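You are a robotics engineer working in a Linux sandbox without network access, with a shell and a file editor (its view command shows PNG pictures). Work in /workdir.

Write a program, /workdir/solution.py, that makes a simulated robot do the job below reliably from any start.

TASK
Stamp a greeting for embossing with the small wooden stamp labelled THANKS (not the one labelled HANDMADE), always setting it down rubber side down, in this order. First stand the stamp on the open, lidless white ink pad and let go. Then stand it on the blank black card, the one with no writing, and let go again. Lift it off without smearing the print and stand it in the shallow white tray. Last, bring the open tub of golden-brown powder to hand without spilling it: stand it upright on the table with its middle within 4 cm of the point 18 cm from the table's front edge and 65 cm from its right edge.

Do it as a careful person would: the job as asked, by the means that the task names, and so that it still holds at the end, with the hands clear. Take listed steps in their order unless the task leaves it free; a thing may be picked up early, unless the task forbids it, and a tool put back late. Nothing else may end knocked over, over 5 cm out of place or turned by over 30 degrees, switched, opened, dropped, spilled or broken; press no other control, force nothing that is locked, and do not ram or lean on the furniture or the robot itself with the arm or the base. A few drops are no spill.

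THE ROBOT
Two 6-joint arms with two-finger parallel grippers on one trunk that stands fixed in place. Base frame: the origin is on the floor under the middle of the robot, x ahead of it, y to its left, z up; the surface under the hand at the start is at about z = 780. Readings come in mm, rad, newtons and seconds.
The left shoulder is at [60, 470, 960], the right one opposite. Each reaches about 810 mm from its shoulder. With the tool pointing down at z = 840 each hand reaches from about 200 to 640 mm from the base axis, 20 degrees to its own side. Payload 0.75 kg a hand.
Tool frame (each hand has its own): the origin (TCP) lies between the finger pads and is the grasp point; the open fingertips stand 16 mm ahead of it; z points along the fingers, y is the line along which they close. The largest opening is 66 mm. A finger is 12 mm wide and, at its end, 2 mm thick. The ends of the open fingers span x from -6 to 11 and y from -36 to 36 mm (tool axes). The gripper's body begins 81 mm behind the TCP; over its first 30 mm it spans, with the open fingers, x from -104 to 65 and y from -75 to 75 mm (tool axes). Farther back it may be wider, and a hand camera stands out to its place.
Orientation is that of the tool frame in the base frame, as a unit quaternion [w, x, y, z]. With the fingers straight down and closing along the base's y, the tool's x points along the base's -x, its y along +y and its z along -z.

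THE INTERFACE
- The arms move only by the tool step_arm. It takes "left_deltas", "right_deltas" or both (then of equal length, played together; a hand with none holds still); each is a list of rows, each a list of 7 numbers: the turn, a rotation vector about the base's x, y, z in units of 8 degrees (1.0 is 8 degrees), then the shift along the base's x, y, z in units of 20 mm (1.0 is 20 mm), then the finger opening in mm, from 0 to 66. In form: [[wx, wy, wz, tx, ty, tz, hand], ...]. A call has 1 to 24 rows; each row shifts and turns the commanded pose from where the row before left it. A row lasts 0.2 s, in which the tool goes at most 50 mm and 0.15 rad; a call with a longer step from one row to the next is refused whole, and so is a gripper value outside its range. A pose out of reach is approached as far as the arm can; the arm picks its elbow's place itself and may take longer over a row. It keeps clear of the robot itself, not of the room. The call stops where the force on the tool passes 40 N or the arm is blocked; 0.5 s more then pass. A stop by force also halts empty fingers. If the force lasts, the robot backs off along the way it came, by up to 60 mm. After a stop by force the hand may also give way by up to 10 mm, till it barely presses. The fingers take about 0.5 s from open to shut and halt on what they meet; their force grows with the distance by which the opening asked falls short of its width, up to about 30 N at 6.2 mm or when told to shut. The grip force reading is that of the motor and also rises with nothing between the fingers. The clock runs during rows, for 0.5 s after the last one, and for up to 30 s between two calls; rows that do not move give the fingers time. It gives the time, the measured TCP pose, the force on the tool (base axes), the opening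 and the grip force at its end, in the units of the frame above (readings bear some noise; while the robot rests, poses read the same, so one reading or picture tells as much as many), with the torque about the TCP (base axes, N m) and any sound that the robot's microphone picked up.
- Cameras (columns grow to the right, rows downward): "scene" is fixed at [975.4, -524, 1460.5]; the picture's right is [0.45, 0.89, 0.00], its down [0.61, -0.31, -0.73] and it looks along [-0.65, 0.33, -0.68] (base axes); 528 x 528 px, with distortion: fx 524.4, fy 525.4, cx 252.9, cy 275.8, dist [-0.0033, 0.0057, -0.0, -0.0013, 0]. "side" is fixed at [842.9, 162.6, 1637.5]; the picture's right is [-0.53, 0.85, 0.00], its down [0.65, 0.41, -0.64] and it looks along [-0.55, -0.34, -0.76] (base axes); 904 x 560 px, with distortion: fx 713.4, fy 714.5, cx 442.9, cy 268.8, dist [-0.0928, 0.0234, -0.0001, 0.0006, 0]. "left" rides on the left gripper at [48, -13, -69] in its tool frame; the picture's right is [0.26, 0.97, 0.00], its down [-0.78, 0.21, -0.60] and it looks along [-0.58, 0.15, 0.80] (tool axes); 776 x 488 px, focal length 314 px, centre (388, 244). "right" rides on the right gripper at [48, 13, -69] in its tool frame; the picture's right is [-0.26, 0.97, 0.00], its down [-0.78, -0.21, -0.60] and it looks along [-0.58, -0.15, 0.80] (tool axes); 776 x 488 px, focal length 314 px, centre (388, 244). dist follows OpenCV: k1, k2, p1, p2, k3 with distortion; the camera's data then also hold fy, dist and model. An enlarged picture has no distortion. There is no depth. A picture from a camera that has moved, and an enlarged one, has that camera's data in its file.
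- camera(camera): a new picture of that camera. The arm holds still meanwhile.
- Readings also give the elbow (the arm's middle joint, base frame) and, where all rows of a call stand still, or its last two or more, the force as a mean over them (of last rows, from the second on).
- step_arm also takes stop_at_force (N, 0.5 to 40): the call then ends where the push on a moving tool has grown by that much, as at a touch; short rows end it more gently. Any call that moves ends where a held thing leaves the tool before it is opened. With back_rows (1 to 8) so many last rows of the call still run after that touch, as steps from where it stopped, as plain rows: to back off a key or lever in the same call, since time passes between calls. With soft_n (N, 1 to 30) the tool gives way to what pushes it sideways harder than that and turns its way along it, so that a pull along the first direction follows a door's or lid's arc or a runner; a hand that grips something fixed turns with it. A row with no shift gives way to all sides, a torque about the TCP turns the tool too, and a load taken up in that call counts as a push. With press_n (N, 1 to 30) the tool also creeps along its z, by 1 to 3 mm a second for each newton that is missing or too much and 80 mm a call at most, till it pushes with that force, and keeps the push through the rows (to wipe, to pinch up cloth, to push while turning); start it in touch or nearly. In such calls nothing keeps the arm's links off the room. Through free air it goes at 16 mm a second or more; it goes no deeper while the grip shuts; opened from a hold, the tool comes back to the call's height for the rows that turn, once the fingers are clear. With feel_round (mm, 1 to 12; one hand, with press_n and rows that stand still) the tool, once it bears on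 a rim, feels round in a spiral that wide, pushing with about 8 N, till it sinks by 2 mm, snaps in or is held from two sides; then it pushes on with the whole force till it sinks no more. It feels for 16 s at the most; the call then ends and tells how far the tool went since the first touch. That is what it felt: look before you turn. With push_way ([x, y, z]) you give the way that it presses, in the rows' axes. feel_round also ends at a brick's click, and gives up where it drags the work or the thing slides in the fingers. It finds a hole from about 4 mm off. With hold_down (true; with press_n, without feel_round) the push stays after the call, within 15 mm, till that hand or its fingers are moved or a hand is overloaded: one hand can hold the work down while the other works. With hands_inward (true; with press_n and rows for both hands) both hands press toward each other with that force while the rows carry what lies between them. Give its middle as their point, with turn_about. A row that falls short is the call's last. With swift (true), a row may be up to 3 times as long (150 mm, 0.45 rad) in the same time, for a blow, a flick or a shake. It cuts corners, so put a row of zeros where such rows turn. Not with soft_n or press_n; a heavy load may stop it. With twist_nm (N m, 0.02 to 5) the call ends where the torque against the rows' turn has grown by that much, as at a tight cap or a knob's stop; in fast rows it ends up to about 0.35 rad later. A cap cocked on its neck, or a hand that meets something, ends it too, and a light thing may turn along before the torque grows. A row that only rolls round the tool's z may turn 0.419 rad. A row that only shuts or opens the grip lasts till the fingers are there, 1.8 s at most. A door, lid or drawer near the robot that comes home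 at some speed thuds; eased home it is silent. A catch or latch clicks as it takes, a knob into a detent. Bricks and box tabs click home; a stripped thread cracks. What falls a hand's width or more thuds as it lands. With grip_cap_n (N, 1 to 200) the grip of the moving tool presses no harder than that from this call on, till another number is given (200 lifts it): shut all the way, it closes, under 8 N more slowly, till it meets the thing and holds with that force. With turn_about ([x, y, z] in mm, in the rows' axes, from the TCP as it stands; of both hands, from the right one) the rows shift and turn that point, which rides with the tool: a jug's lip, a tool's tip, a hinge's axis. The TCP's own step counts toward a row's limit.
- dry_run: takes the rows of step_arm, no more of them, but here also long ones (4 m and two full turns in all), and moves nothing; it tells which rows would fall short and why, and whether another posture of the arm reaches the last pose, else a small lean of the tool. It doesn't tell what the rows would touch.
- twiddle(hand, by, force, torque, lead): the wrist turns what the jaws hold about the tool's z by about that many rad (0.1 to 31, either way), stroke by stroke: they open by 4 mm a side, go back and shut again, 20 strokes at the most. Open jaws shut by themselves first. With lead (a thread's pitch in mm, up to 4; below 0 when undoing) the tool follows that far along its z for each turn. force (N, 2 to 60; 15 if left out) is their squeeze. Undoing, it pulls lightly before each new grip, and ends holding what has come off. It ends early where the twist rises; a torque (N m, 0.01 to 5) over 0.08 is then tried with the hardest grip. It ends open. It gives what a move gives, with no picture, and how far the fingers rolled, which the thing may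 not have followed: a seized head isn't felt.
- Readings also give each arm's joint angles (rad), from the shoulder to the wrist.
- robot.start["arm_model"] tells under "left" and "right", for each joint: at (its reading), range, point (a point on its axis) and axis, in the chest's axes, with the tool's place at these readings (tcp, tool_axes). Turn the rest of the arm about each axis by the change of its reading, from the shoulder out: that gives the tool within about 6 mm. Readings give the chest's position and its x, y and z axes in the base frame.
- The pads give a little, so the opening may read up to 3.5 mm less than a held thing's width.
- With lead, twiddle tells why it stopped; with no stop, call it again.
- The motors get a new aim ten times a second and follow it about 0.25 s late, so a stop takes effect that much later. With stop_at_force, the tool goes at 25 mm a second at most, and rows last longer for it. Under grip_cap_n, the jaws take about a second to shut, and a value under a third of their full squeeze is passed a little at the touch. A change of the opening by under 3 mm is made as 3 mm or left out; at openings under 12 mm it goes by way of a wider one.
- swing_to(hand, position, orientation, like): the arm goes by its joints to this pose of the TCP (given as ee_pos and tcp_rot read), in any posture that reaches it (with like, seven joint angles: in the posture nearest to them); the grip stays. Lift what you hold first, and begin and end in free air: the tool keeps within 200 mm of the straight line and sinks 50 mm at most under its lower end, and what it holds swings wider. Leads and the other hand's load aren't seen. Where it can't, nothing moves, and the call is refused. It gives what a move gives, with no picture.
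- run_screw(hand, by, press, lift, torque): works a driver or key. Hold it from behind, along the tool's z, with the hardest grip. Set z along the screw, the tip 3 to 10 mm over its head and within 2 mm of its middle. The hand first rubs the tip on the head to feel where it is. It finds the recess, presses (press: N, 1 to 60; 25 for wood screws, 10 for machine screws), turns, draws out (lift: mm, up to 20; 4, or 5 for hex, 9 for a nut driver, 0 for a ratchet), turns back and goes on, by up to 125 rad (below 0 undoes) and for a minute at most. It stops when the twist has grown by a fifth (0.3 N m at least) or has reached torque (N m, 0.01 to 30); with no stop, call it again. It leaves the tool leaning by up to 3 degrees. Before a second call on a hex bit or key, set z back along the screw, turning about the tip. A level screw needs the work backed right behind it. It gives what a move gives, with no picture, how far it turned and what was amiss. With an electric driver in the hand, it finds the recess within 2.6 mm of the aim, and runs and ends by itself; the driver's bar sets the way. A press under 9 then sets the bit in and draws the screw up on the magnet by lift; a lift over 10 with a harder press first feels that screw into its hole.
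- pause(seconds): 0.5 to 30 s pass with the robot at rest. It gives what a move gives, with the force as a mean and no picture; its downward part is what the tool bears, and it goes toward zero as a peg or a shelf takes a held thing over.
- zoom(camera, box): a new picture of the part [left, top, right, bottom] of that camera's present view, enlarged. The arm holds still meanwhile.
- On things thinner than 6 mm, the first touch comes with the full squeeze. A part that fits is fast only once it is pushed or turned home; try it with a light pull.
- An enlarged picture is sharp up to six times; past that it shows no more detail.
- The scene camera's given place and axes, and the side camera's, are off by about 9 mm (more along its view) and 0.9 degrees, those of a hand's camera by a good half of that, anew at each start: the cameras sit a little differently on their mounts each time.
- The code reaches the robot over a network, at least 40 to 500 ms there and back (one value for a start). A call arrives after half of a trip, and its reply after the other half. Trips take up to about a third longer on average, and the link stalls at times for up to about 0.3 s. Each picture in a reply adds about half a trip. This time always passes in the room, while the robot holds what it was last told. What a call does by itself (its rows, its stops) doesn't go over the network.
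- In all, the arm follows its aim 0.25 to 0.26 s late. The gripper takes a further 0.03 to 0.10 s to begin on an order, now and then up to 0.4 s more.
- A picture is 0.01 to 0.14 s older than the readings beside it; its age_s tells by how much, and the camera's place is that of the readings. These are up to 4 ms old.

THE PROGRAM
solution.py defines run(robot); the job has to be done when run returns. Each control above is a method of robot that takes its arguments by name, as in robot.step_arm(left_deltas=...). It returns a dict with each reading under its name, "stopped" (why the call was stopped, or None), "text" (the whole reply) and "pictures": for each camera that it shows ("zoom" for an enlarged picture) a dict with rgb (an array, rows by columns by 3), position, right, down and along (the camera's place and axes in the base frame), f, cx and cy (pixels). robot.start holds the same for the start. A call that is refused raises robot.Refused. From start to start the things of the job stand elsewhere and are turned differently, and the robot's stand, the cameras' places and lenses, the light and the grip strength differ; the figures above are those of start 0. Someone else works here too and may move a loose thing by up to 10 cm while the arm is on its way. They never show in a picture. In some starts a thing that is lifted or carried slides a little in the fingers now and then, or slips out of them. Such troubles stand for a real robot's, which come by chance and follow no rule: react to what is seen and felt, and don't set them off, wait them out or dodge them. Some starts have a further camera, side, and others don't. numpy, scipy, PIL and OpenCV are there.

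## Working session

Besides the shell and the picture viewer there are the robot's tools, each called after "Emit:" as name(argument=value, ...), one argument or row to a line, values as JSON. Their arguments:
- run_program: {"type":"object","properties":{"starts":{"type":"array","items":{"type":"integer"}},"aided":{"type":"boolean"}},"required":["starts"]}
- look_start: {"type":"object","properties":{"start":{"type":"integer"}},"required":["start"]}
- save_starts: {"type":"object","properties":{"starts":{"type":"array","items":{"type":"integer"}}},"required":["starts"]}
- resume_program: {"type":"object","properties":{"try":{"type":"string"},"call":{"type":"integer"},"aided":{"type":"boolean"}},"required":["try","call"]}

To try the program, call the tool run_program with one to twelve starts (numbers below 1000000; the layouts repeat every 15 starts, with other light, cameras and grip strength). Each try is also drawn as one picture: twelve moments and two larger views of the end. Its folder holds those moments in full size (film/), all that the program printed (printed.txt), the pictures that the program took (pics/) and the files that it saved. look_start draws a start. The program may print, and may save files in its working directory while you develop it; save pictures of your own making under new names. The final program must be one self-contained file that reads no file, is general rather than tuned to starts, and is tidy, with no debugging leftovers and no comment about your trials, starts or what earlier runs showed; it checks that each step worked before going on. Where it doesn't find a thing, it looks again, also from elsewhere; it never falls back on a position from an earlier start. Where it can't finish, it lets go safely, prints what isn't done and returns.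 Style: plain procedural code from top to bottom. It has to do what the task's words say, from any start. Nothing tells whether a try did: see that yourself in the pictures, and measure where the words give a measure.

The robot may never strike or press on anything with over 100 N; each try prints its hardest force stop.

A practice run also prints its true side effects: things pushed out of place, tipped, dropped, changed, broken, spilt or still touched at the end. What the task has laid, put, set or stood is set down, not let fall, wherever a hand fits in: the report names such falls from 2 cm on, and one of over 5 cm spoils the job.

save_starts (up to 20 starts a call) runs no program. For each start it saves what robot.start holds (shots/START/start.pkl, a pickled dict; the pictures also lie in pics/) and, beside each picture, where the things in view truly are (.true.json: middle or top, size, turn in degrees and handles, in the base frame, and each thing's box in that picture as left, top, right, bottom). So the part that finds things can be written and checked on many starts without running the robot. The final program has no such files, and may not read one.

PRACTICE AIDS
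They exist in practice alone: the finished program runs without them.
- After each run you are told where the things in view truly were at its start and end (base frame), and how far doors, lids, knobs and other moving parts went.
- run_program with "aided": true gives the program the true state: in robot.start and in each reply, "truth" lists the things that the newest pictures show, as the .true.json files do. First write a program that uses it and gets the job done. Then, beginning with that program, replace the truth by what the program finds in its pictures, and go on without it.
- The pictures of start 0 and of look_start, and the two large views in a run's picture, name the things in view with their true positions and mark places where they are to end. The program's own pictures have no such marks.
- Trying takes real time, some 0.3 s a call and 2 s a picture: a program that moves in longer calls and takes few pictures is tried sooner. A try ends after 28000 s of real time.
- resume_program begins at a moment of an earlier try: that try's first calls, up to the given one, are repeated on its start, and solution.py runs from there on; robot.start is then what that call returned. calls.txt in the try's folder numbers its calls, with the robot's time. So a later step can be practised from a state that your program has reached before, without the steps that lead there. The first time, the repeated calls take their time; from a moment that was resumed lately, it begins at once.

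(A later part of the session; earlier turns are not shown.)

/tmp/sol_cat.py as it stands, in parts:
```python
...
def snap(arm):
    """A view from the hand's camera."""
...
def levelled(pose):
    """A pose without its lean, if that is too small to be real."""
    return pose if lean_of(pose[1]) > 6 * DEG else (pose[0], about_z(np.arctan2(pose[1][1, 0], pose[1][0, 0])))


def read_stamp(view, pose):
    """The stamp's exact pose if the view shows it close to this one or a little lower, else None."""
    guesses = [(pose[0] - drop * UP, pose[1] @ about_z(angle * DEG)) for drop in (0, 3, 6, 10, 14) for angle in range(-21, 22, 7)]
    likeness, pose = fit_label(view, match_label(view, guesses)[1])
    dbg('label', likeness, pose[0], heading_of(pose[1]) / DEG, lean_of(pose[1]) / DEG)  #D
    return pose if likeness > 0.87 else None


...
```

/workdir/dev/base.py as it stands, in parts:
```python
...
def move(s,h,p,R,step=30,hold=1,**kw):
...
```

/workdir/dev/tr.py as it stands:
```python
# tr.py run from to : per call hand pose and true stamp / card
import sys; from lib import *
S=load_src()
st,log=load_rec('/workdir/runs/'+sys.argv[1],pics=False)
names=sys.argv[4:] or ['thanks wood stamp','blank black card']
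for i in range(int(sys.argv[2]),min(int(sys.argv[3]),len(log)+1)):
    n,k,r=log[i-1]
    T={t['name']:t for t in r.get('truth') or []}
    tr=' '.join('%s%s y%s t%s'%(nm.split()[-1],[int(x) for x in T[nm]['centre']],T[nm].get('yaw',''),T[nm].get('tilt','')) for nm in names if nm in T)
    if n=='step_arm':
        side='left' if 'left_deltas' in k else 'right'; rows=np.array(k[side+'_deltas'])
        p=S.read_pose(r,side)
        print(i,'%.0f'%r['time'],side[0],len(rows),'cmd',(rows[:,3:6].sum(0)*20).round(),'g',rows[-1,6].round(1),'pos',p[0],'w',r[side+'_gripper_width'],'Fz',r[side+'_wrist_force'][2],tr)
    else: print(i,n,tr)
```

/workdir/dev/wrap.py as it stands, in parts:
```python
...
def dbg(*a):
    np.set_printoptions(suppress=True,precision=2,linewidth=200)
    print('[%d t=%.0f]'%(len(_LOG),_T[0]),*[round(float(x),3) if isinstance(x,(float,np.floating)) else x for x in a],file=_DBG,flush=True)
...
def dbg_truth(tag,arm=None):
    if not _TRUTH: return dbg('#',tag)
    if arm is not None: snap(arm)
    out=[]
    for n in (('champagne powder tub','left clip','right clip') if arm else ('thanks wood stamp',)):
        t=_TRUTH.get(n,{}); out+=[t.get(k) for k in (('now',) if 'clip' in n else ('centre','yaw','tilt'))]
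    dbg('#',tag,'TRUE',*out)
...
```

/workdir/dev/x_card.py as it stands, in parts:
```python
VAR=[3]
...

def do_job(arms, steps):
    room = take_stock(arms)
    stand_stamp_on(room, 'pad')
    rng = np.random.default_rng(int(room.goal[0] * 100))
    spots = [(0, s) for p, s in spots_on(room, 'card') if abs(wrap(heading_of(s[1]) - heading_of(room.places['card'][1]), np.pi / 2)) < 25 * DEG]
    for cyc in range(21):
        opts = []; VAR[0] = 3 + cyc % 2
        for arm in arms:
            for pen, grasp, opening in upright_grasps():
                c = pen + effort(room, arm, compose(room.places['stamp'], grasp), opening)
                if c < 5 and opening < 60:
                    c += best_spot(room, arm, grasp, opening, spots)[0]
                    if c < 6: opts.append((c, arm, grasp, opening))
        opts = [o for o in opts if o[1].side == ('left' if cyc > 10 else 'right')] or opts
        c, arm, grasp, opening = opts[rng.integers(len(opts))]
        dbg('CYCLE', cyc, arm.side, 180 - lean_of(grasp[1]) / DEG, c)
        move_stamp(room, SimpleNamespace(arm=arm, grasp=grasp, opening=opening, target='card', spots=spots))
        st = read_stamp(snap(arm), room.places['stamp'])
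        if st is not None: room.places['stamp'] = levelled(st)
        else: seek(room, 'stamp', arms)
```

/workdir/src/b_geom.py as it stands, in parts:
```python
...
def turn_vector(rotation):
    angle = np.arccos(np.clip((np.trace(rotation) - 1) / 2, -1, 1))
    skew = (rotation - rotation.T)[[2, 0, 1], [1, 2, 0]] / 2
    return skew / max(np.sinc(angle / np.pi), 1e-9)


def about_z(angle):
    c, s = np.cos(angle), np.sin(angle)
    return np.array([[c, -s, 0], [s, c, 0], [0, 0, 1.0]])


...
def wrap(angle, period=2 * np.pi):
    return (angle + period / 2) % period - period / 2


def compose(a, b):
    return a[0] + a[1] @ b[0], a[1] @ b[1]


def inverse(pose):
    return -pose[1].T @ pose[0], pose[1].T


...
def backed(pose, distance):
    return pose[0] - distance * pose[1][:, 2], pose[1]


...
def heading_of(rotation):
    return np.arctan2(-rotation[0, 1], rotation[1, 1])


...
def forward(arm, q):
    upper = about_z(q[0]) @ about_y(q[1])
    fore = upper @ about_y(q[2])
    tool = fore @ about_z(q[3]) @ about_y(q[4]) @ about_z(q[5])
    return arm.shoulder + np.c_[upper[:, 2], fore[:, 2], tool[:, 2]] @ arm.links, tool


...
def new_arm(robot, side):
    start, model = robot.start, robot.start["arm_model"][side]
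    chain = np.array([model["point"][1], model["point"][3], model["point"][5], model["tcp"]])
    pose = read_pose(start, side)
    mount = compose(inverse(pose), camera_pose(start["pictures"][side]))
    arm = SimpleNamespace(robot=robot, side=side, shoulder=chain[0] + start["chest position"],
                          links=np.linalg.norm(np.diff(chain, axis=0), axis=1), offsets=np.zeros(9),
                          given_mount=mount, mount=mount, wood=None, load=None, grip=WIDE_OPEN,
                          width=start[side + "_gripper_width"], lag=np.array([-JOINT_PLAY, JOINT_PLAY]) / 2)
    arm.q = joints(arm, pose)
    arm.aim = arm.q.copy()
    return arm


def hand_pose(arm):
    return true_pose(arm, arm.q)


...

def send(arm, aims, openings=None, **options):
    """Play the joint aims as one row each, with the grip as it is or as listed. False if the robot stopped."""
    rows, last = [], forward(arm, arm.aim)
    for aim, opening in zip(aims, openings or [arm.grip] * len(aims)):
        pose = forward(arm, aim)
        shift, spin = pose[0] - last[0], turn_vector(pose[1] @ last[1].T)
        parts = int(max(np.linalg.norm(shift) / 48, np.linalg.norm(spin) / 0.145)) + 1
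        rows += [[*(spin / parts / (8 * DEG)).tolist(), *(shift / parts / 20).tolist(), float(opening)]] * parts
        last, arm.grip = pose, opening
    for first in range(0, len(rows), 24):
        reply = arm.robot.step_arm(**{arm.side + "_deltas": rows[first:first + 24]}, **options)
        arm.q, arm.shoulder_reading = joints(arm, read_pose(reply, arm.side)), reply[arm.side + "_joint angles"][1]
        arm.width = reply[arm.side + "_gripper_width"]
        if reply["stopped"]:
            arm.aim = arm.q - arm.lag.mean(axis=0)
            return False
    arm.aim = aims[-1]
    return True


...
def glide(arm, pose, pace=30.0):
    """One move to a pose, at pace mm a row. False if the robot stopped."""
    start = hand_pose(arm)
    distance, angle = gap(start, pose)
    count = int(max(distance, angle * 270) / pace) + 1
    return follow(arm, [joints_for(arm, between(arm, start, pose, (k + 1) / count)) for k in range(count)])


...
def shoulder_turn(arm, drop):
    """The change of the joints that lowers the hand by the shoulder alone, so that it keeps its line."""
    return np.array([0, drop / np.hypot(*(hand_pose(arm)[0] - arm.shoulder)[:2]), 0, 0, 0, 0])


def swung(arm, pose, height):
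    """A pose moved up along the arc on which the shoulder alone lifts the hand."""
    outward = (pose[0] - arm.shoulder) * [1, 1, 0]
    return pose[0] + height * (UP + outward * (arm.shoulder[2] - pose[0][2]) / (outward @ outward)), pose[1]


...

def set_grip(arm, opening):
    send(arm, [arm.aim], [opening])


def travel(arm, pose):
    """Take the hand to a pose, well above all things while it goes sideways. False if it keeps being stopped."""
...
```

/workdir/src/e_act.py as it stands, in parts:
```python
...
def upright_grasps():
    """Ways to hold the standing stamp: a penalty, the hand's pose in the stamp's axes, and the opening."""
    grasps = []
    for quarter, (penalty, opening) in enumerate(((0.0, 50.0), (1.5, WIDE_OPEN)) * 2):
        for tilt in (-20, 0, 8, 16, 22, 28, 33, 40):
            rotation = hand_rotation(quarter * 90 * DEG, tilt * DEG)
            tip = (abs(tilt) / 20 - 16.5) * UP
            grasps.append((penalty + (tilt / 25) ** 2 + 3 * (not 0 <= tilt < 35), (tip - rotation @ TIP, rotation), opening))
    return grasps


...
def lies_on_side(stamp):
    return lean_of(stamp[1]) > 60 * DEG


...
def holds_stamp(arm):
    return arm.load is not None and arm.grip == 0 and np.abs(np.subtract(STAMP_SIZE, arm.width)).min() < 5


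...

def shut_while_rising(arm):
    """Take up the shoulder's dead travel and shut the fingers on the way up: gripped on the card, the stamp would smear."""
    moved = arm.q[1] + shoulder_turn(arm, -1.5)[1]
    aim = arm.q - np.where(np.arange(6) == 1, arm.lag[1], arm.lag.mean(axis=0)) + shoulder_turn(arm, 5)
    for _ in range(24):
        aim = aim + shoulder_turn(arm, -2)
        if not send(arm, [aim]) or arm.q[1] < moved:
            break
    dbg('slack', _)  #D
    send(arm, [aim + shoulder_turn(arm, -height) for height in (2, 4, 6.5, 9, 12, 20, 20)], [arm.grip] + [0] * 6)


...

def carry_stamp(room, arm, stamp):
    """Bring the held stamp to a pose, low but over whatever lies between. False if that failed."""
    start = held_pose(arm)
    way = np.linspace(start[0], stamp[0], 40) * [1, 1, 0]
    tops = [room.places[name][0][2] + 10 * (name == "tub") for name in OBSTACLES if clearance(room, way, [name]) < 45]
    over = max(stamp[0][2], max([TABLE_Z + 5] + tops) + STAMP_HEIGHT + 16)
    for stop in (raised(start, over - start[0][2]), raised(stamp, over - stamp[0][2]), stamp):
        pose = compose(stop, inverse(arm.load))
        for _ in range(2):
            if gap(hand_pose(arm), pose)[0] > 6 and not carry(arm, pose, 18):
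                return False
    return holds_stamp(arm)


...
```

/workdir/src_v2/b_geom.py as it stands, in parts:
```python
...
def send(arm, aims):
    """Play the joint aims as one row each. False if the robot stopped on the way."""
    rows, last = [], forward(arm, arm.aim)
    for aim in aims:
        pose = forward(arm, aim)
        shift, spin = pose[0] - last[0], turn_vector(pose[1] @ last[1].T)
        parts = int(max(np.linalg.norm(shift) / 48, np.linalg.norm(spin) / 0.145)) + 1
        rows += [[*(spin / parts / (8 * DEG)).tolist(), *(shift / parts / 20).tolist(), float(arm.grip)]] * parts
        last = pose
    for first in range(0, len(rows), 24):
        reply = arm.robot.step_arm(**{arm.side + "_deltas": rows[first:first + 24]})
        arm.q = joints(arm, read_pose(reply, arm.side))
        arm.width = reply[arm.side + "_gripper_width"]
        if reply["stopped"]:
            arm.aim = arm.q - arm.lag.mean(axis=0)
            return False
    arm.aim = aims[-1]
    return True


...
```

```bash
cd /workdir && cp -r src src_v3 && python3 - <<'E'
import re
p='src/b_geom.py'; s=open(p).read()
s=s.replace('''def send(arm, aims, openings=None, **options):
    """Play the joint aims as one row each, with the grip as it is or as listed. False if the robot stopped."""
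    rows, last = [], forward(arm, arm.aim)
    for aim, opening in zip(aims, openings or [arm.grip] * len(aims)):
''','''def send(arm, aims, **options):
    """Play the joint aims, one row each where a row is long enough. False if the robot stopped."""
    rows, last = [], forward(arm, arm.aim)
    for aim in aims:
''')
s=s.replace('''float(opening)]] * parts
        last, arm.grip = pose, opening
''','''float(arm.grip)]] * parts
        last = pose
''')
s=s.replace('''def set_grip(arm, opening):
    send(arm, [arm.aim], [opening])
''','''def poise(arm):
    """Take up the shoulder's dead travel upward, so that the hand gives way at once to a push from below."""
    start = arm.shoulder_reading
    aim = arm.q - np.where(np.arange(6) == 1, arm.lag[1], arm.lag.mean(axis=0)) + shoulder_turn(arm, 5)
    for _ in range(24):
        aim = aim + shoulder_turn(arm, -2)
        if not send(arm, [aim]) or arm.shoulder_reading < start - 0.003:
            break
    dbg('slack', _)  #D


def set_grip(arm, opening, **options):
    arm.grip = opening
    send(arm, [arm.aim], **options)
''')
s=s.replace('''                          width=start[side + "_gripper_width"], lag=np.array([-JOINT_PLAY, JOINT_PLAY]) / 2)
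''','''                          width=start[side + "_gripper_width"], shoulder_reading=start[side + "_joint angles"][1],
                          lag=np.array([-JOINT_PLAY, JOINT_PLAY]) / 2)
''')
open(p,'w').write(s)

p='src/e_act.py'; s=open(p).read()
a=s.index('def shut_while_rising'); b=s.index('def carry_stamp')
s=s[:a]+'''def lift_gently(arm):
    """Lift the stamp in a light grip and only then grip it firmly: a firm grip presses it down and shifts the card."""
    set_grip(arm, 0, grip_cap_n=2)
    dbg('light', arm.width)  #D
    send(arm, [arm.aim + shoulder_turn(arm, -height) for height in (3, 6, 9, 14, 20, 20)])
    set_grip(arm, 0, grip_cap_n=200)
    dbg('VAR 0')  #D


def pick_stamp(room, move):
    """Centre the fingers on the stamp by its label, so that they do not shift it, and lift it. True if it is held."""
    arm = move.arm
    use(room.arms, arm)
    if not travel(arm, backed(compose(room.places["stamp"], move.grasp), 60)):
        return False
    set_grip(arm, move.opening)
    for step in range(24):
        if not lies_on_side(room.places["stamp"]):
            stamp = read_stamp(snap(arm), room.places["stamp"])
            if stamp is None:
                return False
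            room.places["stamp"] = levelled(stamp)
        here, wanted = hand_pose(arm), swung(arm, compose(room.places["stamp"], move.grasp), -4.5)
        (along, across, ahead), rotation = compose(inverse(here), wanted)
        twist = wrap(heading_of(wanted[1]) - heading_of(here[1]))
        dbg('centre', np.array([along, across, ahead]), twist / DEG)  #D
        slack, moved = 1 + max(step - 9, 0) / 4, True
        if ahead > 34 or (ahead > 12 and max(abs(across), abs(along)) > 4 * slack):
            moved = glide(arm, backed(wanted, 24), 10)
        elif max(abs(along), abs(ahead)) > 2.5 * slack or np.linalg.norm(turn_vector(rotation)) > 2 * DEG * slack:
            moved = glide(arm, backed(wanted, 3 * (ahead > 12)), 8)
        elif abs(across) > 0.6 * slack or abs(twist) > 0.8 * DEG * slack:
            moved = glide(arm, (here[0] + across * here[1][:, 1], about_z(twist) @ here[1]))
        else:
            poise(arm)
            _, across, ahead = compose(inverse(hand_pose(arm)), compose(room.places["stamp"], move.grasp))[0]
            dbg('poised', across, ahead)  #D
            if abs(across) < 1.5 * slack and ahead < 4 * slack:
                arm.load = compose(inverse(hand_pose(arm)), room.places["stamp"])
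                lift_gently(arm)
                dbg_truth('grasped %.1f' % arm.width)  #D
                return holds_stamp(arm)
        if not moved:
            break
    return False


'''+s[b:]
s=s.replace("tip = (abs(tilt) / 20 - 16.5) * UP","tip = (abs(tilt) / 20 - 15.5) * UP")
open(p,'w').write(s)

p='dev/x_card.py'; s=open(p).read()
s=s[s.index('def do_job'):].replace("; VAR[0] = 3 + cyc % 2","")
open(p,'w').write('\n'+s)
E
grep -n "openings\|shut_while" src/*.py; dev/build.sh dev/x_card.py
```

```text
1416 solution.py
```

Emit:
run_program(
  starts=[16,8],
  aided=true,
)

```text
start 16: the program ran to its end; ended at 944 s after 978 calls; force stops 0; side effects: none; picture: runs/020_start16/film.png
truly, at the start (base frame, mm): thanks wood stamp middle [438.0, -215.0, 793.0], turned 27.0 degrees; clear ink pad middle [312.0, -153.0, 787.0], turned -86.0 degrees; blank black card middle [350.0, -20.0, 780.0], its own corners [[315.0, 19.0, 780.0], [319.0, -63.0, 780.0], [385.0, -59.0, 780.0], [381.0, 23.0, 780.0]], 100% lying open; powder catch tray middle [332.0, 186.0, 791.0], turned 155.0 degrees; champagne powder tub middle [547.0, -239.0, 807.0], turned 116.0 degrees; table front strip top [325.0, -150.0, 780.0], turned -90.0 degrees; thank you stamp middle [550.0, 119.0, 788.0], turned -90.0 degrees; left clip middle [569.0, -285.0, 822.0], turned to 62.0 degrees (shut 0.0, open 95.0); right clip middle [524.0, -192.0, 816.0], turned to 96.0 degrees (shut 0.0, open 95.0); love stamp middle [568.0, 127.0, 788.0], turned -90.0 degrees; big dandelion stamp middle [579.0, 69.0, 788.0], turned -90.0 degrees; second dandelion stamp middle [580.0, 88.0, 788.0], turned -90.0 degrees; hello stamp middle [589.0, 141.0, 788.0], turned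 -90.0 degrees; clear stamp sheet middle [608.0, 117.0, 786.0], turned -66.0 degrees; powder spoon middle [500.0, -535.0, 787.0], turned 82.0 degrees; wish stamp middle [626.0, 151.0, 788.0], turned -90.0 degrees
truly, at the end (base frame, mm): thanks wood stamp middle [349.0, -19.0, 794.0], turned 163.0 degrees; clear ink pad middle [312.0, -153.0, 787.0], turned -86.0 degrees; blank black card middle [346.0, -27.0, 780.0], its own corners [[313.0, 14.0, 780.0], [313.0, -68.0, 780.0], [379.0, -68.0, 780.0], [379.0, 14.0, 780.0]], 100% lying open; powder catch tray middle [332.0, 186.0, 791.0], turned 155.0 degrees; champagne powder tub middle [547.0, -239.0, 807.0], turned 116.0 degrees; table front strip top [325.0, -150.0, 780.0], turned -90.0 degrees; powder spoon middle [500.0, -535.0, 787.0], turned 82.0 degrees; kraft gift tag middle [510.0, 465.0, 780.0], its own corners [[485.0, 491.0, 780.0], [490.0, 421.0, 780.0], [536.0, 425.0, 780.0], [531.0, 494.0, 780.0]], 100% lying open; blank cream card middle [515.0, 350.0, 780.0], its own corners [[485.0, 397.0, 780.0], [479.0, 307.0, 780.0], [545.0, 303.0, 780.0], [551.0, 392.0, 780.0]], 100% lying open; white gift tag middle [510.0, 575.0, 780.0], its own corners [[490.0, 605.0, 780.0], [484.0, 535.0, 780.0], [529.0, 531.0, 780.0], [535.0, 601.0, 780.0]], 100% lying open; left clip middle [569.0, -285.0, 822.0], turned to 62.0 degrees (shut 0.0, open 95.0); heat tool middle [575.0, -651.0, 805.0], turned -82.0 degrees; fine brush middle [485.0, -710.0, 785.0], turned -88.0 degrees; coral ink lid middle [620.0, 350.0, 793.0], turned -94.0 degrees; coral ink pad middle [620.0, 350.0, 787.0], turned -94.0 degrees; handmade wood stamp middle [610.0, 550.0, 793.0], turned -98.0 degrees
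truly, parts that move: left clip turns from 0 (shut) to 95 (open) degrees: 62 at the start, 62 to 62 on the way, 62 at the end; right clip turns from 0 (shut) to 95 (open) degrees: 96 at the start, 96 to 96 on the way, 96 at the end; heat tool switch slides from 0 (shut) to 8 (open) mm: 0 at the start, 0 to 0 on the way, 0 at the end
Not done: stand the stamp on the ink pad; stand it on the black card; stand it in the tray; fetch the tub.

start 8: the program ran to its end; ended at 1123 s after 980 calls; force stops 2, the hardest at 40 N; side effects: harm booked: smeared (blank black card, law emboss: 0.0 to 0.599); picture: runs/020_start8/film.png
truly, at the start (base frame, mm): thanks wood stamp middle [373.0, -288.0, 793.0], turned -44.0 degrees; clear ink pad middle [288.0, -182.0, 787.0], turned -13.0 degrees; blank black card middle [350.0, -70.0, 780.0], its own corners [[315.0, -31.0, 780.0], [319.0, -113.0, 780.0], [385.0, -109.0, 780.0], [381.0, -27.0, 780.0]], 100% lying open; powder catch tray middle [379.0, 168.0, 791.0], turned 86.0 degrees; champagne powder tub middle [659.0, -328.0, 807.0], turned -93.0 degrees; table front strip top [325.0, -200.0, 780.0], turned -90.0 degrees; big dandelion stamp middle [579.0, 19.0, 788.0], turned -90.0 degrees; love stamp middle [568.0, 77.0, 788.0], turned -90.0 degrees; second dandelion stamp middle [580.0, 38.0, 788.0], turned -90.0 degrees; right clip middle [656.0, -381.0, 816.0], turned to 96.0 degrees (shut 0.0, open 95.0); powder spoon middle [500.0, -585.0, 787.0], turned 82.0 degrees; clear stamp sheet middle [608.0, 67.0, 786.0], turned -66.0 degrees; left clip middle [662.0, -277.0, 822.0], turned to 62.0 degrees (shut 0.0, open 95.0); wish stamp middle [626.0, 101.0, 788.0], turned -90.0 degrees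; sage ink lid middle [620.0, 185.0, 793.0], turned -85.0 degrees; sage ink pad middle [620.0, 185.0, 787.0], turned -85.0 degrees
truly, at the end (base frame, mm): thanks wood stamp middle [349.0, -71.0, 794.0], turned -16.0 degrees; clear ink pad middle [288.0, -183.0, 787.0], turned -13.0 degrees; blank black card middle [352.0, -90.0, 780.0], its own corners [[300.0, -79.0, 780.0], [352.0, -143.0, 780.0], [403.0, -102.0, 780.0], [352.0, -38.0, 780.0]], 100% lying open; powder catch tray middle [379.0, 168.0, 791.0], turned 86.0 degrees; champagne powder tub middle [659.0, -328.0, 807.0], turned -93.0 degrees; table front strip top [325.0, -200.0, 780.0], turned -90.0 degrees; powder spoon middle [500.0, -585.0, 787.0], turned 82.0 degrees; kraft gift tag middle [510.0, 415.0, 780.0], its own corners [[485.0, 441.0, 780.0], [490.0, 371.0, 780.0], [536.0, 375.0, 780.0], [531.0, 444.0, 780.0]], 100% lying open; white gift tag middle [510.0, 525.0, 780.0], its own corners [[490.0, 555.0, 780.0], [484.0, 485.0, 780.0], [529.0, 481.0, 780.0], [535.0, 551.0, 780.0]], 100% lying open; blank cream card middle [515.0, 300.0, 780.0], its own corners [[485.0, 347.0, 780.0], [479.0, 257.0, 780.0], [545.0, 253.0, 780.0], [551.0, 342.0, 780.0]], 100% lying open; handmade wood stamp middle [610.0, 500.0, 793.0], turned -98.0 degrees; right clip middle [656.0, -381.0, 816.0], turned to 96.0 degrees (shut 0.0, open 95.0); heat tool middle [575.0, -701.0, 805.0], turned -82.0 degrees; coral ink lid middle [620.0, 300.0, 793.0], turned -94.0 degrees; coral ink pad middle [620.0, 300.0, 787.0], turned -94.0 degrees; fine brush middle [485.0, -760.0, 785.0], turned -88.0 degrees
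truly, parts that move: right clip turns from 0 (shut) to 95 (open) degrees: 96 at the start, 96 to 96 on the way, 96 at the end; left clip turns from 0 (shut) to 95 (open) degrees: 62 at the start, 62 to 62 on the way, 62 at the end; heat tool switch slides from 0 (shut) to 8 (open) mm: 0 at the start, 0 to 0 on the way, 0 at the end
Not done: stand the stamp on the ink pad; stand it on the black card; stand it in the tray; fetch the tub.
```

```bash
cd /workdir/dev && python3 cardlog.py 020_start8 | awk '$0 !~ /max (0|1)\.0/' | cut -c1-170; python3 cardlog.py 020_start16 | awk '$0 !~ /max (0|1)\.0/' | cut -c1-170; grep -n "STOP\|MOVED\|SOUND\|False" ../runs/020_start*/dbg.txt | cut -c1-220; grep -h poised ../runs/020_start*/dbg.txt | awk '{printf "%s/%s ", $4,$5}'
```

```text
020_start8
  222 r open card [-1.  -0.5] max 2.0 stamp [352. -67. 797.] [-1.  0. -3.] 1.0 tilt 1 0
  264 r open card [-1.5 -0.5] max 2.0 stamp [351. -66. 797.] [-2. -1. -3.] 0.0 tilt 1 0
  313 r open card [ 0.   -0.75] max 2.0 stamp [350. -69. 796.] [-1. -1. -2.] 4.0 tilt 4 0
  355 r open card [-1.   -0.25] max 2.0 stamp [350. -67. 797.] [-1. -1. -3.] 2.0 tilt 1 0
  375 r shut card [-0.25 -1.75] max 2.0 stamp [349. -68. 794.] [-1. -2.  0.] 0.0 tilt 0 0
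  392 r open card [-1.   -0.25] max 2.0 stamp [351. -68. 797.] [-1. -1. -3.] 2.0 tilt 2 0
  441 r open card [ 0.   -0.75] max 3.0 stamp [351. -69. 797.] [-1. -2. -3.] 5.0 tilt 4 0
  476 r open card [-1.  -0.5] max 2.0 stamp [351. -68. 797.] [-1. -1. -3.] 2.0 tilt 1 0
  567  card [ 0.   -0.75] max 2.0 stamp [350. -68. 794.] [1. 0. 0.] 1.0 tilt 0 0
  569  card [ 4.   -0.25] max 6.0 stamp [351. -68. 794.] [ 3. -1.  0.] 3.0 tilt 0 0
  571  card [ 1.25 -1.75] max 4.0 stamp [354. -69. 794.] [ 1. -1.  0.] 2.0 tilt 0 0
  573  card [3.5 0. ] max 6.0 stamp [355. -70. 794.] [3. 1. 0.] 3.0 tilt 0 0
  575  card [ 1.5  -1.25] max 6.0 stamp [358. -69. 794.] [ 1. -1.  0.] 4.0 tilt 0 0
  577  card [0.75 0.  ] max 2.0 stamp [359. -70. 794.] [0. 0. 0.] 1.0 tilt 0 0
  632  card [7. 0.] max 9.0 stamp [243. -57. 817.] [ 56.  -6. -24.] -26.0 tilt 0 1
  800 l shut card [-2.25 -1.5 ] max 5.0 stamp [353. -69. 794.] [2. 1. 0.] 0.0 tilt 0 0
  818  card [-0.75 -0.5 ] max 2.0 stamp [350. -70. 797.] [ 0.  2. -3.] -1.0 tilt 1 1
  819  card [-2.5 -2. ] max 4.0 stamp [350. -68. 794.] [0. 0. 0.] 0.0 tilt 1 1
  820 l open card [-7.5  -8.25] max 13.0 stamp [350. -68. 794.] [0. 0. 0.] 1.0 tilt 1 0
  894  card [ 3.5 -2.5] max 5.0 stamp [351. -90. 794.] [ 7. -6.  0.] 1.0 tilt 0 0
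020_start16
  419  card [ 0. -3.] max 4.0 stamp [352. -20. 794.] [-1. -1.  0.] 0.0 tilt 0 0
  873  card [ 0.75 -1.  ] max 2.0 stamp [347. -20. 794.] [1. 2. 0.] -1.0 tilt 0 0
../runs/020_start16/dbg.txt:3:[42 t=57] find stamp False 0.994 (array([ 438.29, -216.23,  805.86]), np.float64(27.479871243487203), np.float64(0.5966288665608275))
../runs/020_start16/dbg.txt:51:[101 t=165] STOPPED stopped in row 6 (right hand): the held thing left the tool; the commanded pose is now the measured one
../runs/020_start16/dbg.txt:54:[102 t=166] # delivered False TRUE [319.0, -152.0, 808.0] -87.0 0
../runs/020_start8/dbg.txt:3:[42 t=66] find stamp False 0.99 (array([ 376.83, -289.91,  804.66]), np.float64(-43.72797809668289), np.float64(1.8203476075533327))
../runs/020_start8/dbg.txt:551:[591 t=685] STOPPED stopped in row 1 (left hand): the force on the tool passed its limit at 40 N (the readings are from after the stop); the commanded pose is now the measured one
../runs/020_start8/dbg.txt:559:[598 t=695] STOPPED stopped in row 3 (left hand): the force on the tool passed its limit at 40 N (the readings are from after the stop); the commanded pose is now the measured one
../runs/020_start8/dbg.txt:560:[598 t=695] # delivered False TRUE [361.0, -71.0, 816.0] -4.0 0
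../runs/020_start8/dbg.txt:584:[632 t=740] STOPPED stopped in row 9 (left hand): the held thing left the tool; the commanded pose is now the measured one
../runs/020_start8/dbg.txt:585:[632 t=740] # delivered False TRUE [299.0, -63.0, 793.0] -25.0 1
../runs/020_start8/dbg.txt:766:[819 t=943] MOVED blank black card [355.0, -82.0, 780.0] None [348.0, -90.0, 780.0] None
../runs/020_start8/dbg.txt:835:[894 t=1024] STOPPED stopped in row 6 (left hand): the held thing left the tool; the commanded pose is now the measured one
../runs/020_start8/dbg.txt:838:[895 t=1025] # delivered False TRUE [358.0, -96.0, 794.0] -62.0 0
0.538/-3.826 -0.864/0.546 1.38/0.148 0.909/-1.417 0.606/2.387 -0.615/0.282 0.295/-2.078 0.367/-0.514 -0.083/-0.529 0.373/-1.403 0.655/-1.219 -0.396/0.13 -0.345/0.094 -0.52/2.599 -0.514/-0.318 -0.991/-0.691 -0.886/4.39 -0.144/0.795 -0.034/-0.958 -0.761/-0.846 -1.25/-1.17 -0.864/-0.202 -1.16/-0.268 1.334/-3.588 2.122/-3.36 2.107/-1.214 0.826/-1.314 -0.554/-0.797 -2.144/1.58 -0.306/-0.176 -0.302/-1.134 -2.196/2.542 0.657/-1.796 -0.592/0.744 1.498/-1.476 -1.814/0.422 1.251/0.205 0.668/0.69 1.802/-0.049 0.29/1.135 0.385/1.278 0.944/-0.917 -0.531/-2.591 0.188/-0.117 -0.381/2.053 -0.465/2.343 -0.478/-2.461 0.257/-1.138 -1.396/-0.364 -0.616/-2.567 0.17/0.222 
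```

```bash
cd /workdir/dev && sed -n '515,590p' ../runs/020_start8/dbg.txt | cut -c1-190; python3 tr.py 020_start8 555 602 | cut -c1-200
```

```text
[548 t=634] slid [-0.08  0.01  0.06] [-0.    0.05 -0.01] 26.9
[548 t=634] ease 7.098 [3.14 1.96 7.23] 0.5
[550 t=635] label 0.968 [359.36 -67.95 813.6 ] -17.24 0.496
[550 t=635] slid [ 0.03 -0.   -0.02] [-0.01 -0.02  0.01] 26.9
[550 t=635] ease 7.078 [3.36 2.05 7.2 ] 0.496
[552 t=637] label 0.968 [359.67 -67.13 812.98] -17.174 0.206
[552 t=637] slid [ 0.02 -0.   -0.01] [ 0.01 -0.01 -0.  ] 26.9
[552 t=637] ease 6.519 [3.67 2.87 6.58] 0.206
[554 t=638] label 0.966 [358.52 -68.72 808.7 ] -17.11 0.934
[554 t=638] slid [-0.01 -0.01  0.01] [ 0.03  0.   -0.  ] 26.9
[554 t=638] ease 1.979 [2.52 1.28 2.3 ] 0.934
[554 t=638] # delivered True TRUE [351.0, -68.0, 796.0] -17.0 1
[558 t=644] label 0.991 [357.39 -69.56 805.49] -16.112 1.356
[558 t=644] CYCLE 11 left 16.0 4.038
[564 t=657] label 0.994 [356.21 -68.06 806.66] -16.495 0.768
[564 t=657] centre [-0.32  1.33 54.96] 0.254
[566 t=659] label 0.991 [355.73 -68.03 806.96] -16.504 0.486
[566 t=659] centre [-1.83 -0.73 17.87] 0.499
[568 t=661] label 0.983 [355.7  -68.55 807.36] -15.385 0.276
[568 t=661] centre [-5.23 -2.84 -2.61] 1.451
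[570 t=663] label 0.982 [359.39 -68.81 807.54] -13.112 0.213
[570 t=663] centre [-4.98 -2.58 -2.57] 2.201
[572 t=665] label 0.983 [360.38 -70.27 807.44] -10.538 0.258
[572 t=665] centre [-4.69 -2.53 -2.75] 2.593
[574 t=667] label 0.984 [362.74 -69.73 807.42] -7.673 0.285
[574 t=667] centre [-4.43 -2.33 -2.69] 2.649
[576 t=669] label 0.984 [364.11 -70.42 807.38] -3.346 0.296
[576 t=669] centre [-3.56 -2.11 -3.04] 4.721
[578 t=672] label 0.984 [364.09 -70.07 807.36] -1.845 0.344
[578 t=672] centre [-2.29 -0.55 -1.57] 1.325
[580 t=673] label 0.983 [364.18 -70.08 807.28] -1.822 0.312
[580 t=673] centre [-3.69 -0.97 -2.43] 0.233
[582 t=675] label 0.986 [364.32 -70.15 807.61] -1.811 0.263
[582 t=675] centre [-0.46 -0.71 -1.7 ] -0.209
[584 t=677] label 0.986 [364.23 -70.29 807.37] -1.793 0.248
[584 t=677] centre [ 1.17 -0.14 -1.39] -0.292
[591 t=685] STOPPED stopped in row 1 (left hand): the force on the tool passed its limit at 40 N (the readings are from after the stop); the commanded pose is now the measured one
[591 t=685] slack 6
[591 t=685] poised 0.944 -0.917
[592 t=688] light 27.7
[594 t=691] VAR 0
[594 t=691] # grasped 26.9 TRUE [360.0, -71.0, 795.0] -1.0 0
[595 t=691] label 0.974 [364.53 -71.02 809.1 ] -1.709 0.664
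[595 t=691] slid [-0.1  -0.77 -0.98] [-0.61 -0.   -0.03] 26.9
[598 t=695] STOPPED stopped in row 3 (left hand): the force on the tool passed its limit at 40 N (the readings are from after the stop); the commanded pose is now the measured one
[598 t=695] # delivered False TRUE [361.0, -71.0, 816.0] -4.0 0
[599 t=695] label 0.978 [365.57 -70.46 830.09] -4.419 0.571
[599 t=695] slid [-0.03 -0.02  0.03] [0.01 0.03 0.02] 26.9
[602 t=700] label 0.982 [248.43 -54.09 830.13] 0.448 0.537
[602 t=700] slid [-0.05  0.04 -2.58] [-0.29 -0.26 -0.01] 26.9
[606 t=706] touch 1.954 short 2.083
[607 t=708] touch 1.89 short 6.019
[612 t=714] label 0.995 [249.09 -50.86 807.15] 0.051 0.778
[612 t=714] CYCLE 12 left 22.0 0.774
[615 t=716] label 0.994 [249.31 -51.29 806.87] 0.039 0.679
[615 t=716] centre [ 2.41  1.65 64.86] 0.191
[617 t=719] label 0.991 [248.94 -51.17 807.34] -0.037 0.448
[617 t=719] centre [ 0.77 -0.71 25.96] 0.053
[619 t=721] label 0.981 [248.34 -51.41 807.58] -0.026 0.352
[619 t=721] centre [1.37 0.15 4.08] -0.105
[621 t=723] label 0.974 [248.47 -51.14 807.57] -0.021 0.302
[621 t=723] centre [ 0.64 -0.16 -1.18] -0.032
[626 t=728] slack 4
[626 t=728] poised -0.531 -2.591
[627 t=731] light 27.7
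[629 t=735] VAR 0
[629 t=735] # grasped 26.7 TRUE [244.0, -57.0, 796.0] 1.0 0
[630 t=735] label 0.987 [248.7  -56.75 810.38] -0.248 0.446
[630 t=735] slid [ -1.02   0.62 -16.71] [ 1.98  0.17 -0.36] 26.7
[632 t=740] STOPPED stopped in row 9 (left hand): the held thing left the tool; the commanded pose is now the measured one
[632 t=740] # delivered False TRUE [299.0, -63.0, 793.0] -25.0 1
[636 t=745] label 0.994 [305.19 -63.37 806.96] -26.248 0.951
[636 t=745] CYCLE 13 left 22.0 0.774
[639 t=748] label 0.994 [305.38 -63.64 806.69] -26.363 1.106
[639 t=748] centre [ 1.   -0.64 63.87] -0.311
[641 t=750] label 0.988 [304.58 -63.43 807.33] -26.27 0.672
555 640 r 1 cmd [1. 2. 8.] g 34.9 pos [350.9 -68.5 812.9] w 34.9 Fz -0.6 stamp[350, -68, 794] y-16.0 t0 card[342, -75, 780] y t
556 641 r 1 cmd [0. 0. 0.] g 50.0 pos [351.2 -67.8 813. ] w 49.8 Fz -0.5 stamp[350, -68, 794] y-16.0 t0 card[342, -75, 780] y t
557 644 r 8 cmd [-18.  11.  59.] g 50.0 pos [334.  -60.3 860.5] w 49.8 Fz -8.8 stamp[350, -68, 794] y-16.0 t0 card[342, -75, 780] y t
558 camera stamp[350, -68, 794] y-16.0 t0 card[342, -75, 780] y t
559 646 r 3 cmd [ 0. -0. 19.] g 50.0 pos [334.3 -59.3 879.1] w 49.8 Fz -8.3 stamp[350, -68, 794] y-16.0 t0 card[342, -75, 780] y t
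560 650 r 17 cmd [  -4. -425.  123.] g 50.0 pos [ 328.4 -477.9 1024.2] w 49.8 Fz -7.3 stamp[350, -68, 794] y-16.0 t0 card[342, -75, 780] y t
561 654 l 20 cmd [  23. -468. -158.] g 66.0 pos [336.4 -45.9 870.6] w 65.9 Fz -1.4 stamp[350, -68, 794] y-16.0 t0 card[342, -75, 780] y t
562 656 l 3 cmd [  4.   4. -20.] g 66.0 pos [339.8 -44.8 854.5] w 65.9 Fz 5.2 stamp[350, -68, 794] y-16.0 t0 card[342, -75, 780] y t
563 657 l 1 cmd [0. 0. 0.] g 50.0 pos [339.7 -45.3 852.3] w 50.0 Fz 1.5 stamp[350, -68, 794] y-16.0 t0 card[342, -75, 780] y t
564 camera stamp[350, -68, 794] y-16.0 t0 card[342, -75, 780] y t
565 659 l 6 cmd [ 10.  -1. -37.] g 50.0 pos [349.4 -45.3 816.9] w 50.0 Fz 3.4 stamp[350, -68, 794] y-16.0 t0 card[342, -75, 780] y t
566 camera stamp[350, -68, 794] y-16.0 t0 card[342, -75, 780] y t
567 661 l 4 cmd [  5.   0. -19.] g 50.0 pos [352.3 -44.7 796.7] w 50.0 Fz 3.7 stamp[351, -68, 794] y-15.0 t0 card[343, -76, 780] y t
568 camera stamp[351, -68, 794] y-15.0 t0 card[343, -76, 780] y t
569 663 l 3 cmd [ 3.  0. -2.] g 50.0 pos [356.3 -44.9 796.7] w 50.0 Fz 4.4 stamp[354, -69, 794] y-12.0 t0 card[347, -76, 780] y t
570 camera stamp[354, -69, 794] y-12.0 t0 card[347, -76, 780] y t
571 665 l 4 cmd [ 1. -1.  1.] g 50.0 pos [357.3 -46.6 796.6] w 50.0 Fz 3.9 stamp[355, -70, 794] y-10.0 t0 card[348, -78, 780] y t
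572 camera stamp[355, -70, 794] y-10.0 t0 card[348, -78, 780] y t
573 667 l 4 cmd [ 3. -0.  1.] g 50.0 pos [359.4 -46.8 796.9] w 50.0 Fz 3.0 stamp[358, -69, 794] y-7.0 t0 card[351, -78, 780] y t
574 camera stamp[358, -69, 794] y-7.0 t0 card[351, -78, 780] y t
575 669 l 4 cmd [ 2. -2.  2.] g 50.0 pos [361.3 -48.  796.7] w 50.0 Fz 1.8 stamp[359, -70, 794] y-3.0 t0 card[353, -79, 780] y t
576 camera stamp[359, -70, 794] y-2.0 t0 card[353, -79, 780] y t
577 672 l 5 cmd [-2. -3.  2.] g 50.0 pos [361.8 -49.7 798.3] w 50.0 Fz 1.1 stamp[359, -70, 794] y-1.0 t0 card[354, -79, 780] y t
578 camera stamp[359, -70, 794] y-1.0 t0 card[354, -79, 780] y t
579 673 l 3 cmd [-1. -0. -1.] g 50.0 pos [360.8 -49.3 797.3] w 50.0 Fz 2.5 stamp[359, -70, 794] y-1.0 t0 card[354, -79, 780] y t
580 camera stamp[359, -70, 794] y-1.0 t0 card[354, -79, 780] y t
581 675 l 3 cmd [6. 1. 3.] g 50.0 pos [363.6 -49.8 798.8] w 50.0 Fz 3.1 stamp[359, -70, 794] y-1.0 t0 card[354, -79, 780] y t
582 camera stamp[359, -70, 794] y-1.0 t0 card[354, -79, 780] y t
583 677 l 3 cmd [ 0. -1. -0.] g 50.0 pos [364.7 -50.3 799.5] w 50.0 Fz 2.0 stamp[359, -70, 794] y-1.0 t0 card[354, -79, 780] y t
584 camera stamp[359, -70, 794] y-1.0 t0 card[354, -79, 780] y t
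585 679 l 1 cmd [ 1. -4. 18.] g 50.0 pos [364.9 -50.6 798.6] w 50.0 Fz -4.4 stamp[359, -70, 794] y-1.0 t0 card[354, -79, 780] y t
586 680 l 1 cmd [ 0. -0.  2.] g 50.0 pos [365.  -49.8 799.3] w 50.0 Fz -5.3 stamp[359, -70, 794] y-1.0 t0 card[354, -79, 780] y t
587 680 l 1 cmd [ 0. -0.  2.] g 50.0 pos [365.4 -51.1 801.4] w 50.0 Fz -3.3 stamp[359, -70, 794] y-1.0 t0 card[354, -79, 780] y t
588 682 l 1 cmd [ 0. -0.  2.] g 50.0 pos [365.2 -50.7 801.7] w 50.0 Fz -5.9 stamp[359, -70, 794] y-1.0 t0 card[354, -79, 780] y t
589 682 l 1 cmd [ 0. -0.  2.] g 50.0 pos [365.3 -50.8 802.6] w 50.0 Fz -5.2 stamp[359, -70, 794] y-1.0 t0 card[354, -79, 780] y t
590 683 l 1 cmd [ 0. -0.  2.] g 50.0 pos [365.5 -51.  803.8] w 50.0 Fz -6.7 stamp[359, -70, 794] y-1.0 t0 card[354, -79, 780] y t
591 685 l 1 cmd [ 0. -0.  2.] g 50.0 pos [364.9 -52.4 804.1] w 50.0 Fz 0.3 stamp[359, -70, 794] y-1.0 t0 card[354, -79, 780] y t
592 688 l 1 cmd [0. 0. 0.] g 0.0 pos [365.2 -52.2 805.4] w 27.7 Fz -0.2 stamp[360, -70, 794] y-1.0 t0 card[354, -79, 780] y t
593 690 l 6 cmd [ 2. -4. 20.] g 0.0 pos [365.5 -52.5 806. ] w 27.7 Fz -6.3 stamp[360, -71, 795] y-1.0 t0 card[354, -79, 780] y t
594 691 l 1 cmd [0. 0. 0.] g 0.0 pos [365.6 -52.6 806.5] w 26.9 Fz -5.1 stamp[360, -71, 795] y-1.0 t0 card[354, -79, 780] y t
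595 camera stamp[360, -71, 795] y-1.0 t0 card[354, -79, 780] y t
596 692 l 4 cmd [-1.  1. 23.] g 0.0 pos [364.1 -50.6 823.7] w 26.9 Fz -8.6 stamp[359, -68, 812] y-1.0 t1 card[354, -79, 780] y t
597 694 l 3 cmd [-0.  0.  0.] g 0.0 pos [365.  -51.9 827.7] w 26.9 Fz -4.8 stamp[360, -70, 816] y-1.0 t0 card[354, -79, 780] y t
598 695 l 11 cmd [ 7. -6.  3.] g 0.0 pos [366.3 -52.4 828. ] w 26.9 Fz -0.3 stamp[361, -71, 816] y-4.0 t0 card[354, -79, 780] y t
599 camera stamp[361, -71, 816] y-4.0 t0 card[354, -79, 780] y t
600 698 l 6 cmd [-58.   7.  11.] g 0.0 pos [308.2 -42.2 823.4] w 26.9 Fz -4.5 stamp[302, -61, 809] y-1.0 t1 card[354, -79, 780] y t
601 700 l 6 cmd [-58.   9.   4.] g 0.0 pos [250.5 -34.4 830.6] w 26.9 Fz -4.2 stamp[244, -55, 815] y1.0 t1 card[354, -79, 780] y t
```

```bash
cd /workdir/dev && sed -n '735,772p;820,842p' ../runs/020_start8/dbg.txt | cut -c1-190; python3 tr.py 020_start8 806 823 | cut -c1-200;  python3 tr.py 020_start8 884 898 | cut -c1-200
```

```text
[794 t=917] label 0.959 [358.85 -69.86 807.02] -66.587 0.171
[794 t=917] centre [ 0.65 -0.73 -1.2 ] -0.06
[799 t=922] slack 4
[799 t=922] poised -0.478 -2.461
[800 t=924] light 27.4
[802 t=928] VAR 0
[802 t=928] # grasped 26.9 TRUE [358.0, -71.0, 812.0] -66.0 2
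[803 t=928] label 0.963 [363.41 -71.84 825.42] -66.754 1.653
[803 t=928] slid [-0.52  0.74 -1.08] [-0.01 -0.08 -0.31] 26.9
[806 t=931] label 0.966 [357.43 -68.91 834.31] -66.972 0.133
[806 t=931] slid [-0.08 -0.02  0.04] [-0.03  0.02  0.04] 26.9
[806 t=931] still card 0.987 0.324
[809 t=934] label 0.966 [357.85 -72.53 818.93] -67.169 0.396
[809 t=934] slid [ 0.02 -0.   -0.01] [-0.02  0.01 -0.02] 26.9
[809 t=934] ease 12.355 [ 1.85 -2.53 12.53] 0.396
[811 t=936] label 0.965 [356.54 -71.51 813.74] -67.157 0.31
[811 t=936] slid [-0.03 -0.01  0.01] [0.03 0.01 0.05] 26.9
[811 t=936] ease 7.185 [ 0.54 -1.51  7.34] 0.31
[813 t=937] label 0.966 [355.99 -70.84 811.16] -67.181 0.537
[813 t=937] slid [ 0.01  0.   -0.01] [-0.02 -0.01 -0.02] 26.9
[813 t=937] ease 4.502 [-0.01 -0.84  4.76] 0.537
[815 t=938] label 0.966 [356.45 -71.14 810.65] -67.192 0.445
[815 t=938] slid [ 0.06  0.02 -0.03] [ 0.01 -0.02 -0.02] 26.9
[815 t=938] ease 4.035 [ 0.45 -1.14  4.25] 0.445
[817 t=940] label 0.966 [356.3  -70.67 810.05] -67.181 0.485
[817 t=940] slid [-0.06 -0.01  0.03] [-0.01  0.02  0.02] 26.9
[817 t=940] ease 3.412 [ 0.3  -0.67  3.65] 0.485
[819 t=941] label 0.966 [355.47 -68.86 807.22] -67.189 1.217
[819 t=941] slid [-0.03 -0.    0.02] [0.   0.02 0.03] 26.9
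[819 t=941] ease 0.267 [-0.53  1.14  0.82] 1.217
[819 t=941] # delivered True TRUE [350.0, -68.0, 794.0] -67.0 1
[819 t=943] MOVED blank black card [355.0, -82.0, 780.0] None [348.0, -90.0, 780.0] None
[823 t=947] label 0.992 [356.06 -68.54 806.63] -66.674 0.621
[823 t=947] CYCLE 17 left 16.0 1.879
[826 t=950] label 0.994 [355.67 -68.66 806.29] -66.675 0.974
[826 t=950] centre [ 2.17  1.44 64.89] 0.539
[828 t=952] label 0.992 [355.39 -68.59 807.08] -66.645 0.5
[828 t=952] centre [-0.09 -0.24 23.71] 0.372
[874 t=1000] label 0.994 [354.03 -91.64 806.96] -63.417 0.795
[874 t=1000] CYCLE 18 left 22.0 1.24
[877 t=1003] label 0.994 [354.37 -91.83 806.41] -63.491 0.799
[877 t=1003] centre [ 4.07 -0.33 64.17] -0.469
[879 t=1005] label 0.989 [354.25 -91.78 807.25] -63.35 0.404
[879 t=1005] centre [ 4.17 -1.55 25.93] 0.211
[881 t=1007] label 0.987 [354.26 -91.82 807.12] -63.392 0.317
[881 t=1007] centre [-2.1  -1.45 23.3 ] -0.323
[883 t=1009] label 0.976 [353.96 -91.75 807.31] -63.427 0.31
[883 t=1009] centre [ 1.82 -0.85  3.7 ] 0.133
[885 t=1011] label 0.971 [354.1  -91.68 807.06] -63.421 0.275
[885 t=1011] centre [ 0.21 -0.57 -0.32] 0.111
[892 t=1018] slack 6
[892 t=1018] poised -1.396 -0.364
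[893 t=1021] light 27.7
[894 t=1024] STOPPED stopped in row 6 (left hand): the held thing left the tool; the commanded pose is now the measured one
[895 t=1025] VAR 0
[895 t=1025] # grasped 0.0 TRUE [358.0, -96.0, 794.0] -62.0 0
[895 t=1025] # delivered False TRUE [358.0, -96.0, 794.0] -62.0 0
[899 t=1030] label 0.993 [363.14 -96.75 806.89] -62.432 0.509
[899 t=1030] CYCLE 19 left 33.0 1.946
[902 t=1033] label 0.988 [363.6  -97.24 806.23] -62.505 0.536
[902 t=1033] centre [ 3.87 -0.06 62.51] -0.706
806 camera stamp[352, -68, 821] y-66.0 t0 card[358, -79, 780] y t
807 933 l 4 cmd [  1.  -1. -40.] g 0.0 pos [363.2 -53.8 819.6] w 26.9 Fz 4.2 stamp[353, -72, 808] y-66.0 t0 card[358, -79, 780] y t
808 934 l 3 cmd [-3.  5. -8.] g 0.0 pos [362.9 -53.2 816.9] w 26.9 Fz 3.1 stamp[352, -72, 806] y-66.0 t0 card[358, -79, 780] y t
809 camera stamp[352, -72, 805] y-66.0 t0 card[358, -79, 780] y t
810 936 l 1 cmd [-1.  1. -5.] g 0.0 pos [360.9 -52.6 811.8] w 26.9 Fz 4.7 stamp[350, -71, 800] y-66.0 t0 card[358, -79, 780] y t
811 camera stamp[351, -71, 800] y-67.0 t0 card[358, -79, 780] y t
812 937 l 1 cmd [-0.  0. -2.] g 0.0 pos [360.9 -51.6 809.3] w 26.9 Fz 6.0 stamp[350, -70, 798] y-67.0 t1 card[358, -79, 780] y t
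813 camera stamp[350, -70, 798] y-67.0 t1 card[358, -79, 780] y t
814 938 l 1 cmd [-0.  0. -1.] g 0.0 pos [361.1 -51.6 808.8] w 26.9 Fz 4.8 stamp[351, -70, 797] y-67.0 t1 card[358, -79, 780] y t
815 camera stamp[351, -70, 797] y-66.0 t1 card[358, -79, 780] y t
816 940 l 1 cmd [-0.  0. -1.] g 0.0 pos [361.2 -51.4 808.1] w 26.9 Fz 4.6 stamp[350, -70, 797] y-66.0 t1 card[358, -79, 780] y t
817 camera stamp[350, -70, 797] y-66.0 t1 card[358, -79, 780] y t
818 941 l 1 cmd [-0.  0. -1.] g 0.0 pos [360.2 -49.9 805.3] w 26.9 Fz 4.2 stamp[350, -68, 794] y-67.0 t1 card[357, -80, 780] y t
819 camera stamp[350, -68, 794] y-67.0 t1 card[355, -82, 780] y t
820 943 l 1 cmd [ 2. -2. 12.] g 34.9 pos [360.1 -50.2 805.7] w 34.9 Fz -0.6 stamp[350, -68, 794] y-66.0 t0 card[348, -90, 780] y t
821 944 l 1 cmd [0. 0. 0.] g 50.0 pos [360.5 -50.6 805.8] w 49.8 Fz -1.3 stamp[350, -68, 794] y-66.0 t0 card[348, -90, 780] y t
822 947 l 8 cmd [-11.  22.  54.] g 50.0 pos [350.  -30.2 849.9] w 49.8 Fz -6.1 stamp[350, -68, 794] y-66.0 t0 card[348, -90, 780] y t
884 1011 l 3 cmd [-0.  0. -4.] g 50.0 pos [357.2 -71.5 802.2] w 49.8 Fz 2.5 stamp[349, -91, 794] y-63.0 t0 card[348, -90, 780] y t
885 camera stamp[349, -91, 794] y-63.0 t0 card[348, -90, 780] y t
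886 1013 l 1 cmd [ 4. -2. 20.] g 50.0 pos [357.4 -71.7 802.4] w 49.8 Fz -4.2 stamp[349, -91, 794] y-63.0 t0 card[348, -90, 780] y t
887 1014 l 1 cmd [ 0. -0.  2.] g 50.0 pos [357.5 -71.3 802.5] w 49.8 Fz -5.8 stamp[349, -91, 794] y-63.0 t0 card[348, -90, 780] y t
888 1014 l 1 cmd [ 0. -0.  2.] g 50.0 pos [357.8 -71.4 802.8] w 49.8 Fz -5.8 stamp[349, -91, 794] y-63.0 t0 card[348, -90, 780] y t
889 1015 l 1 cmd [ 0. -0.  2.] g 50.0 pos [358.  -71.6 803.2] w 49.8 Fz -6.8 stamp[349, -91, 794] y-63.0 t0 card[348, -90, 780] y t
890 1016 l 1 cmd [ 0. -0.  2.] g 50.0 pos [357.9 -71.2 803.8] w 49.8 Fz -6.4 stamp[349, -91, 794] y-63.0 t0 card[348, -90, 780] y t
891 1017 l 1 cmd [ 0. -0.  2.] g 50.0 pos [359.  -72.  805.4] w 49.8 Fz -7.1 stamp[349, -91, 794] y-63.0 t0 card[348, -90, 780] y t
892 1018 l 1 cmd [ 0. -0.  2.] g 50.0 pos [358.6 -71.3 806. ] w 49.8 Fz -8.5 stamp[349, -91, 794] y-63.0 t0 card[348, -90, 780] y t
893 1021 l 1 cmd [0. 0. 0.] g 0.0 pos [359.9 -73.4 810.3] w 27.7 Fz 0.7 stamp[351, -90, 794] y-63.0 t0 card[348, -90, 780] y t
894 1024 l 6 cmd [ 2. -3. 20.] g 0.0 pos [361.5 -76.2 828.4] w 12.0 Fz 0.5 stamp[358, -96, 794] y-62.0 t0 card[351, -92, 780] y t
895 1025 l 1 cmd [0. 0. 0.] g 0.0 pos [361.1 -75.7 828.3] w 0.0 Fz 0.7 stamp[358, -96, 794] y-62.0 t0 card[351, -92, 780] y t
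896 1026 l 1 cmd [-0.  0. -0.] g 8.0 pos [361.6 -75.1 828. ] w 8.0 Fz -0.3 stamp[358, -96, 794] y-62.0 t0 card[351, -92, 780] y t
897 1028 l 1 cmd [0. 0. 0.] g 50.0 pos [361.4 -75.4 828.2] w 50.4 Fz -0.8 stamp[358, -96, 794] y-62.0 t0 card[351, -92, 780] y t
```

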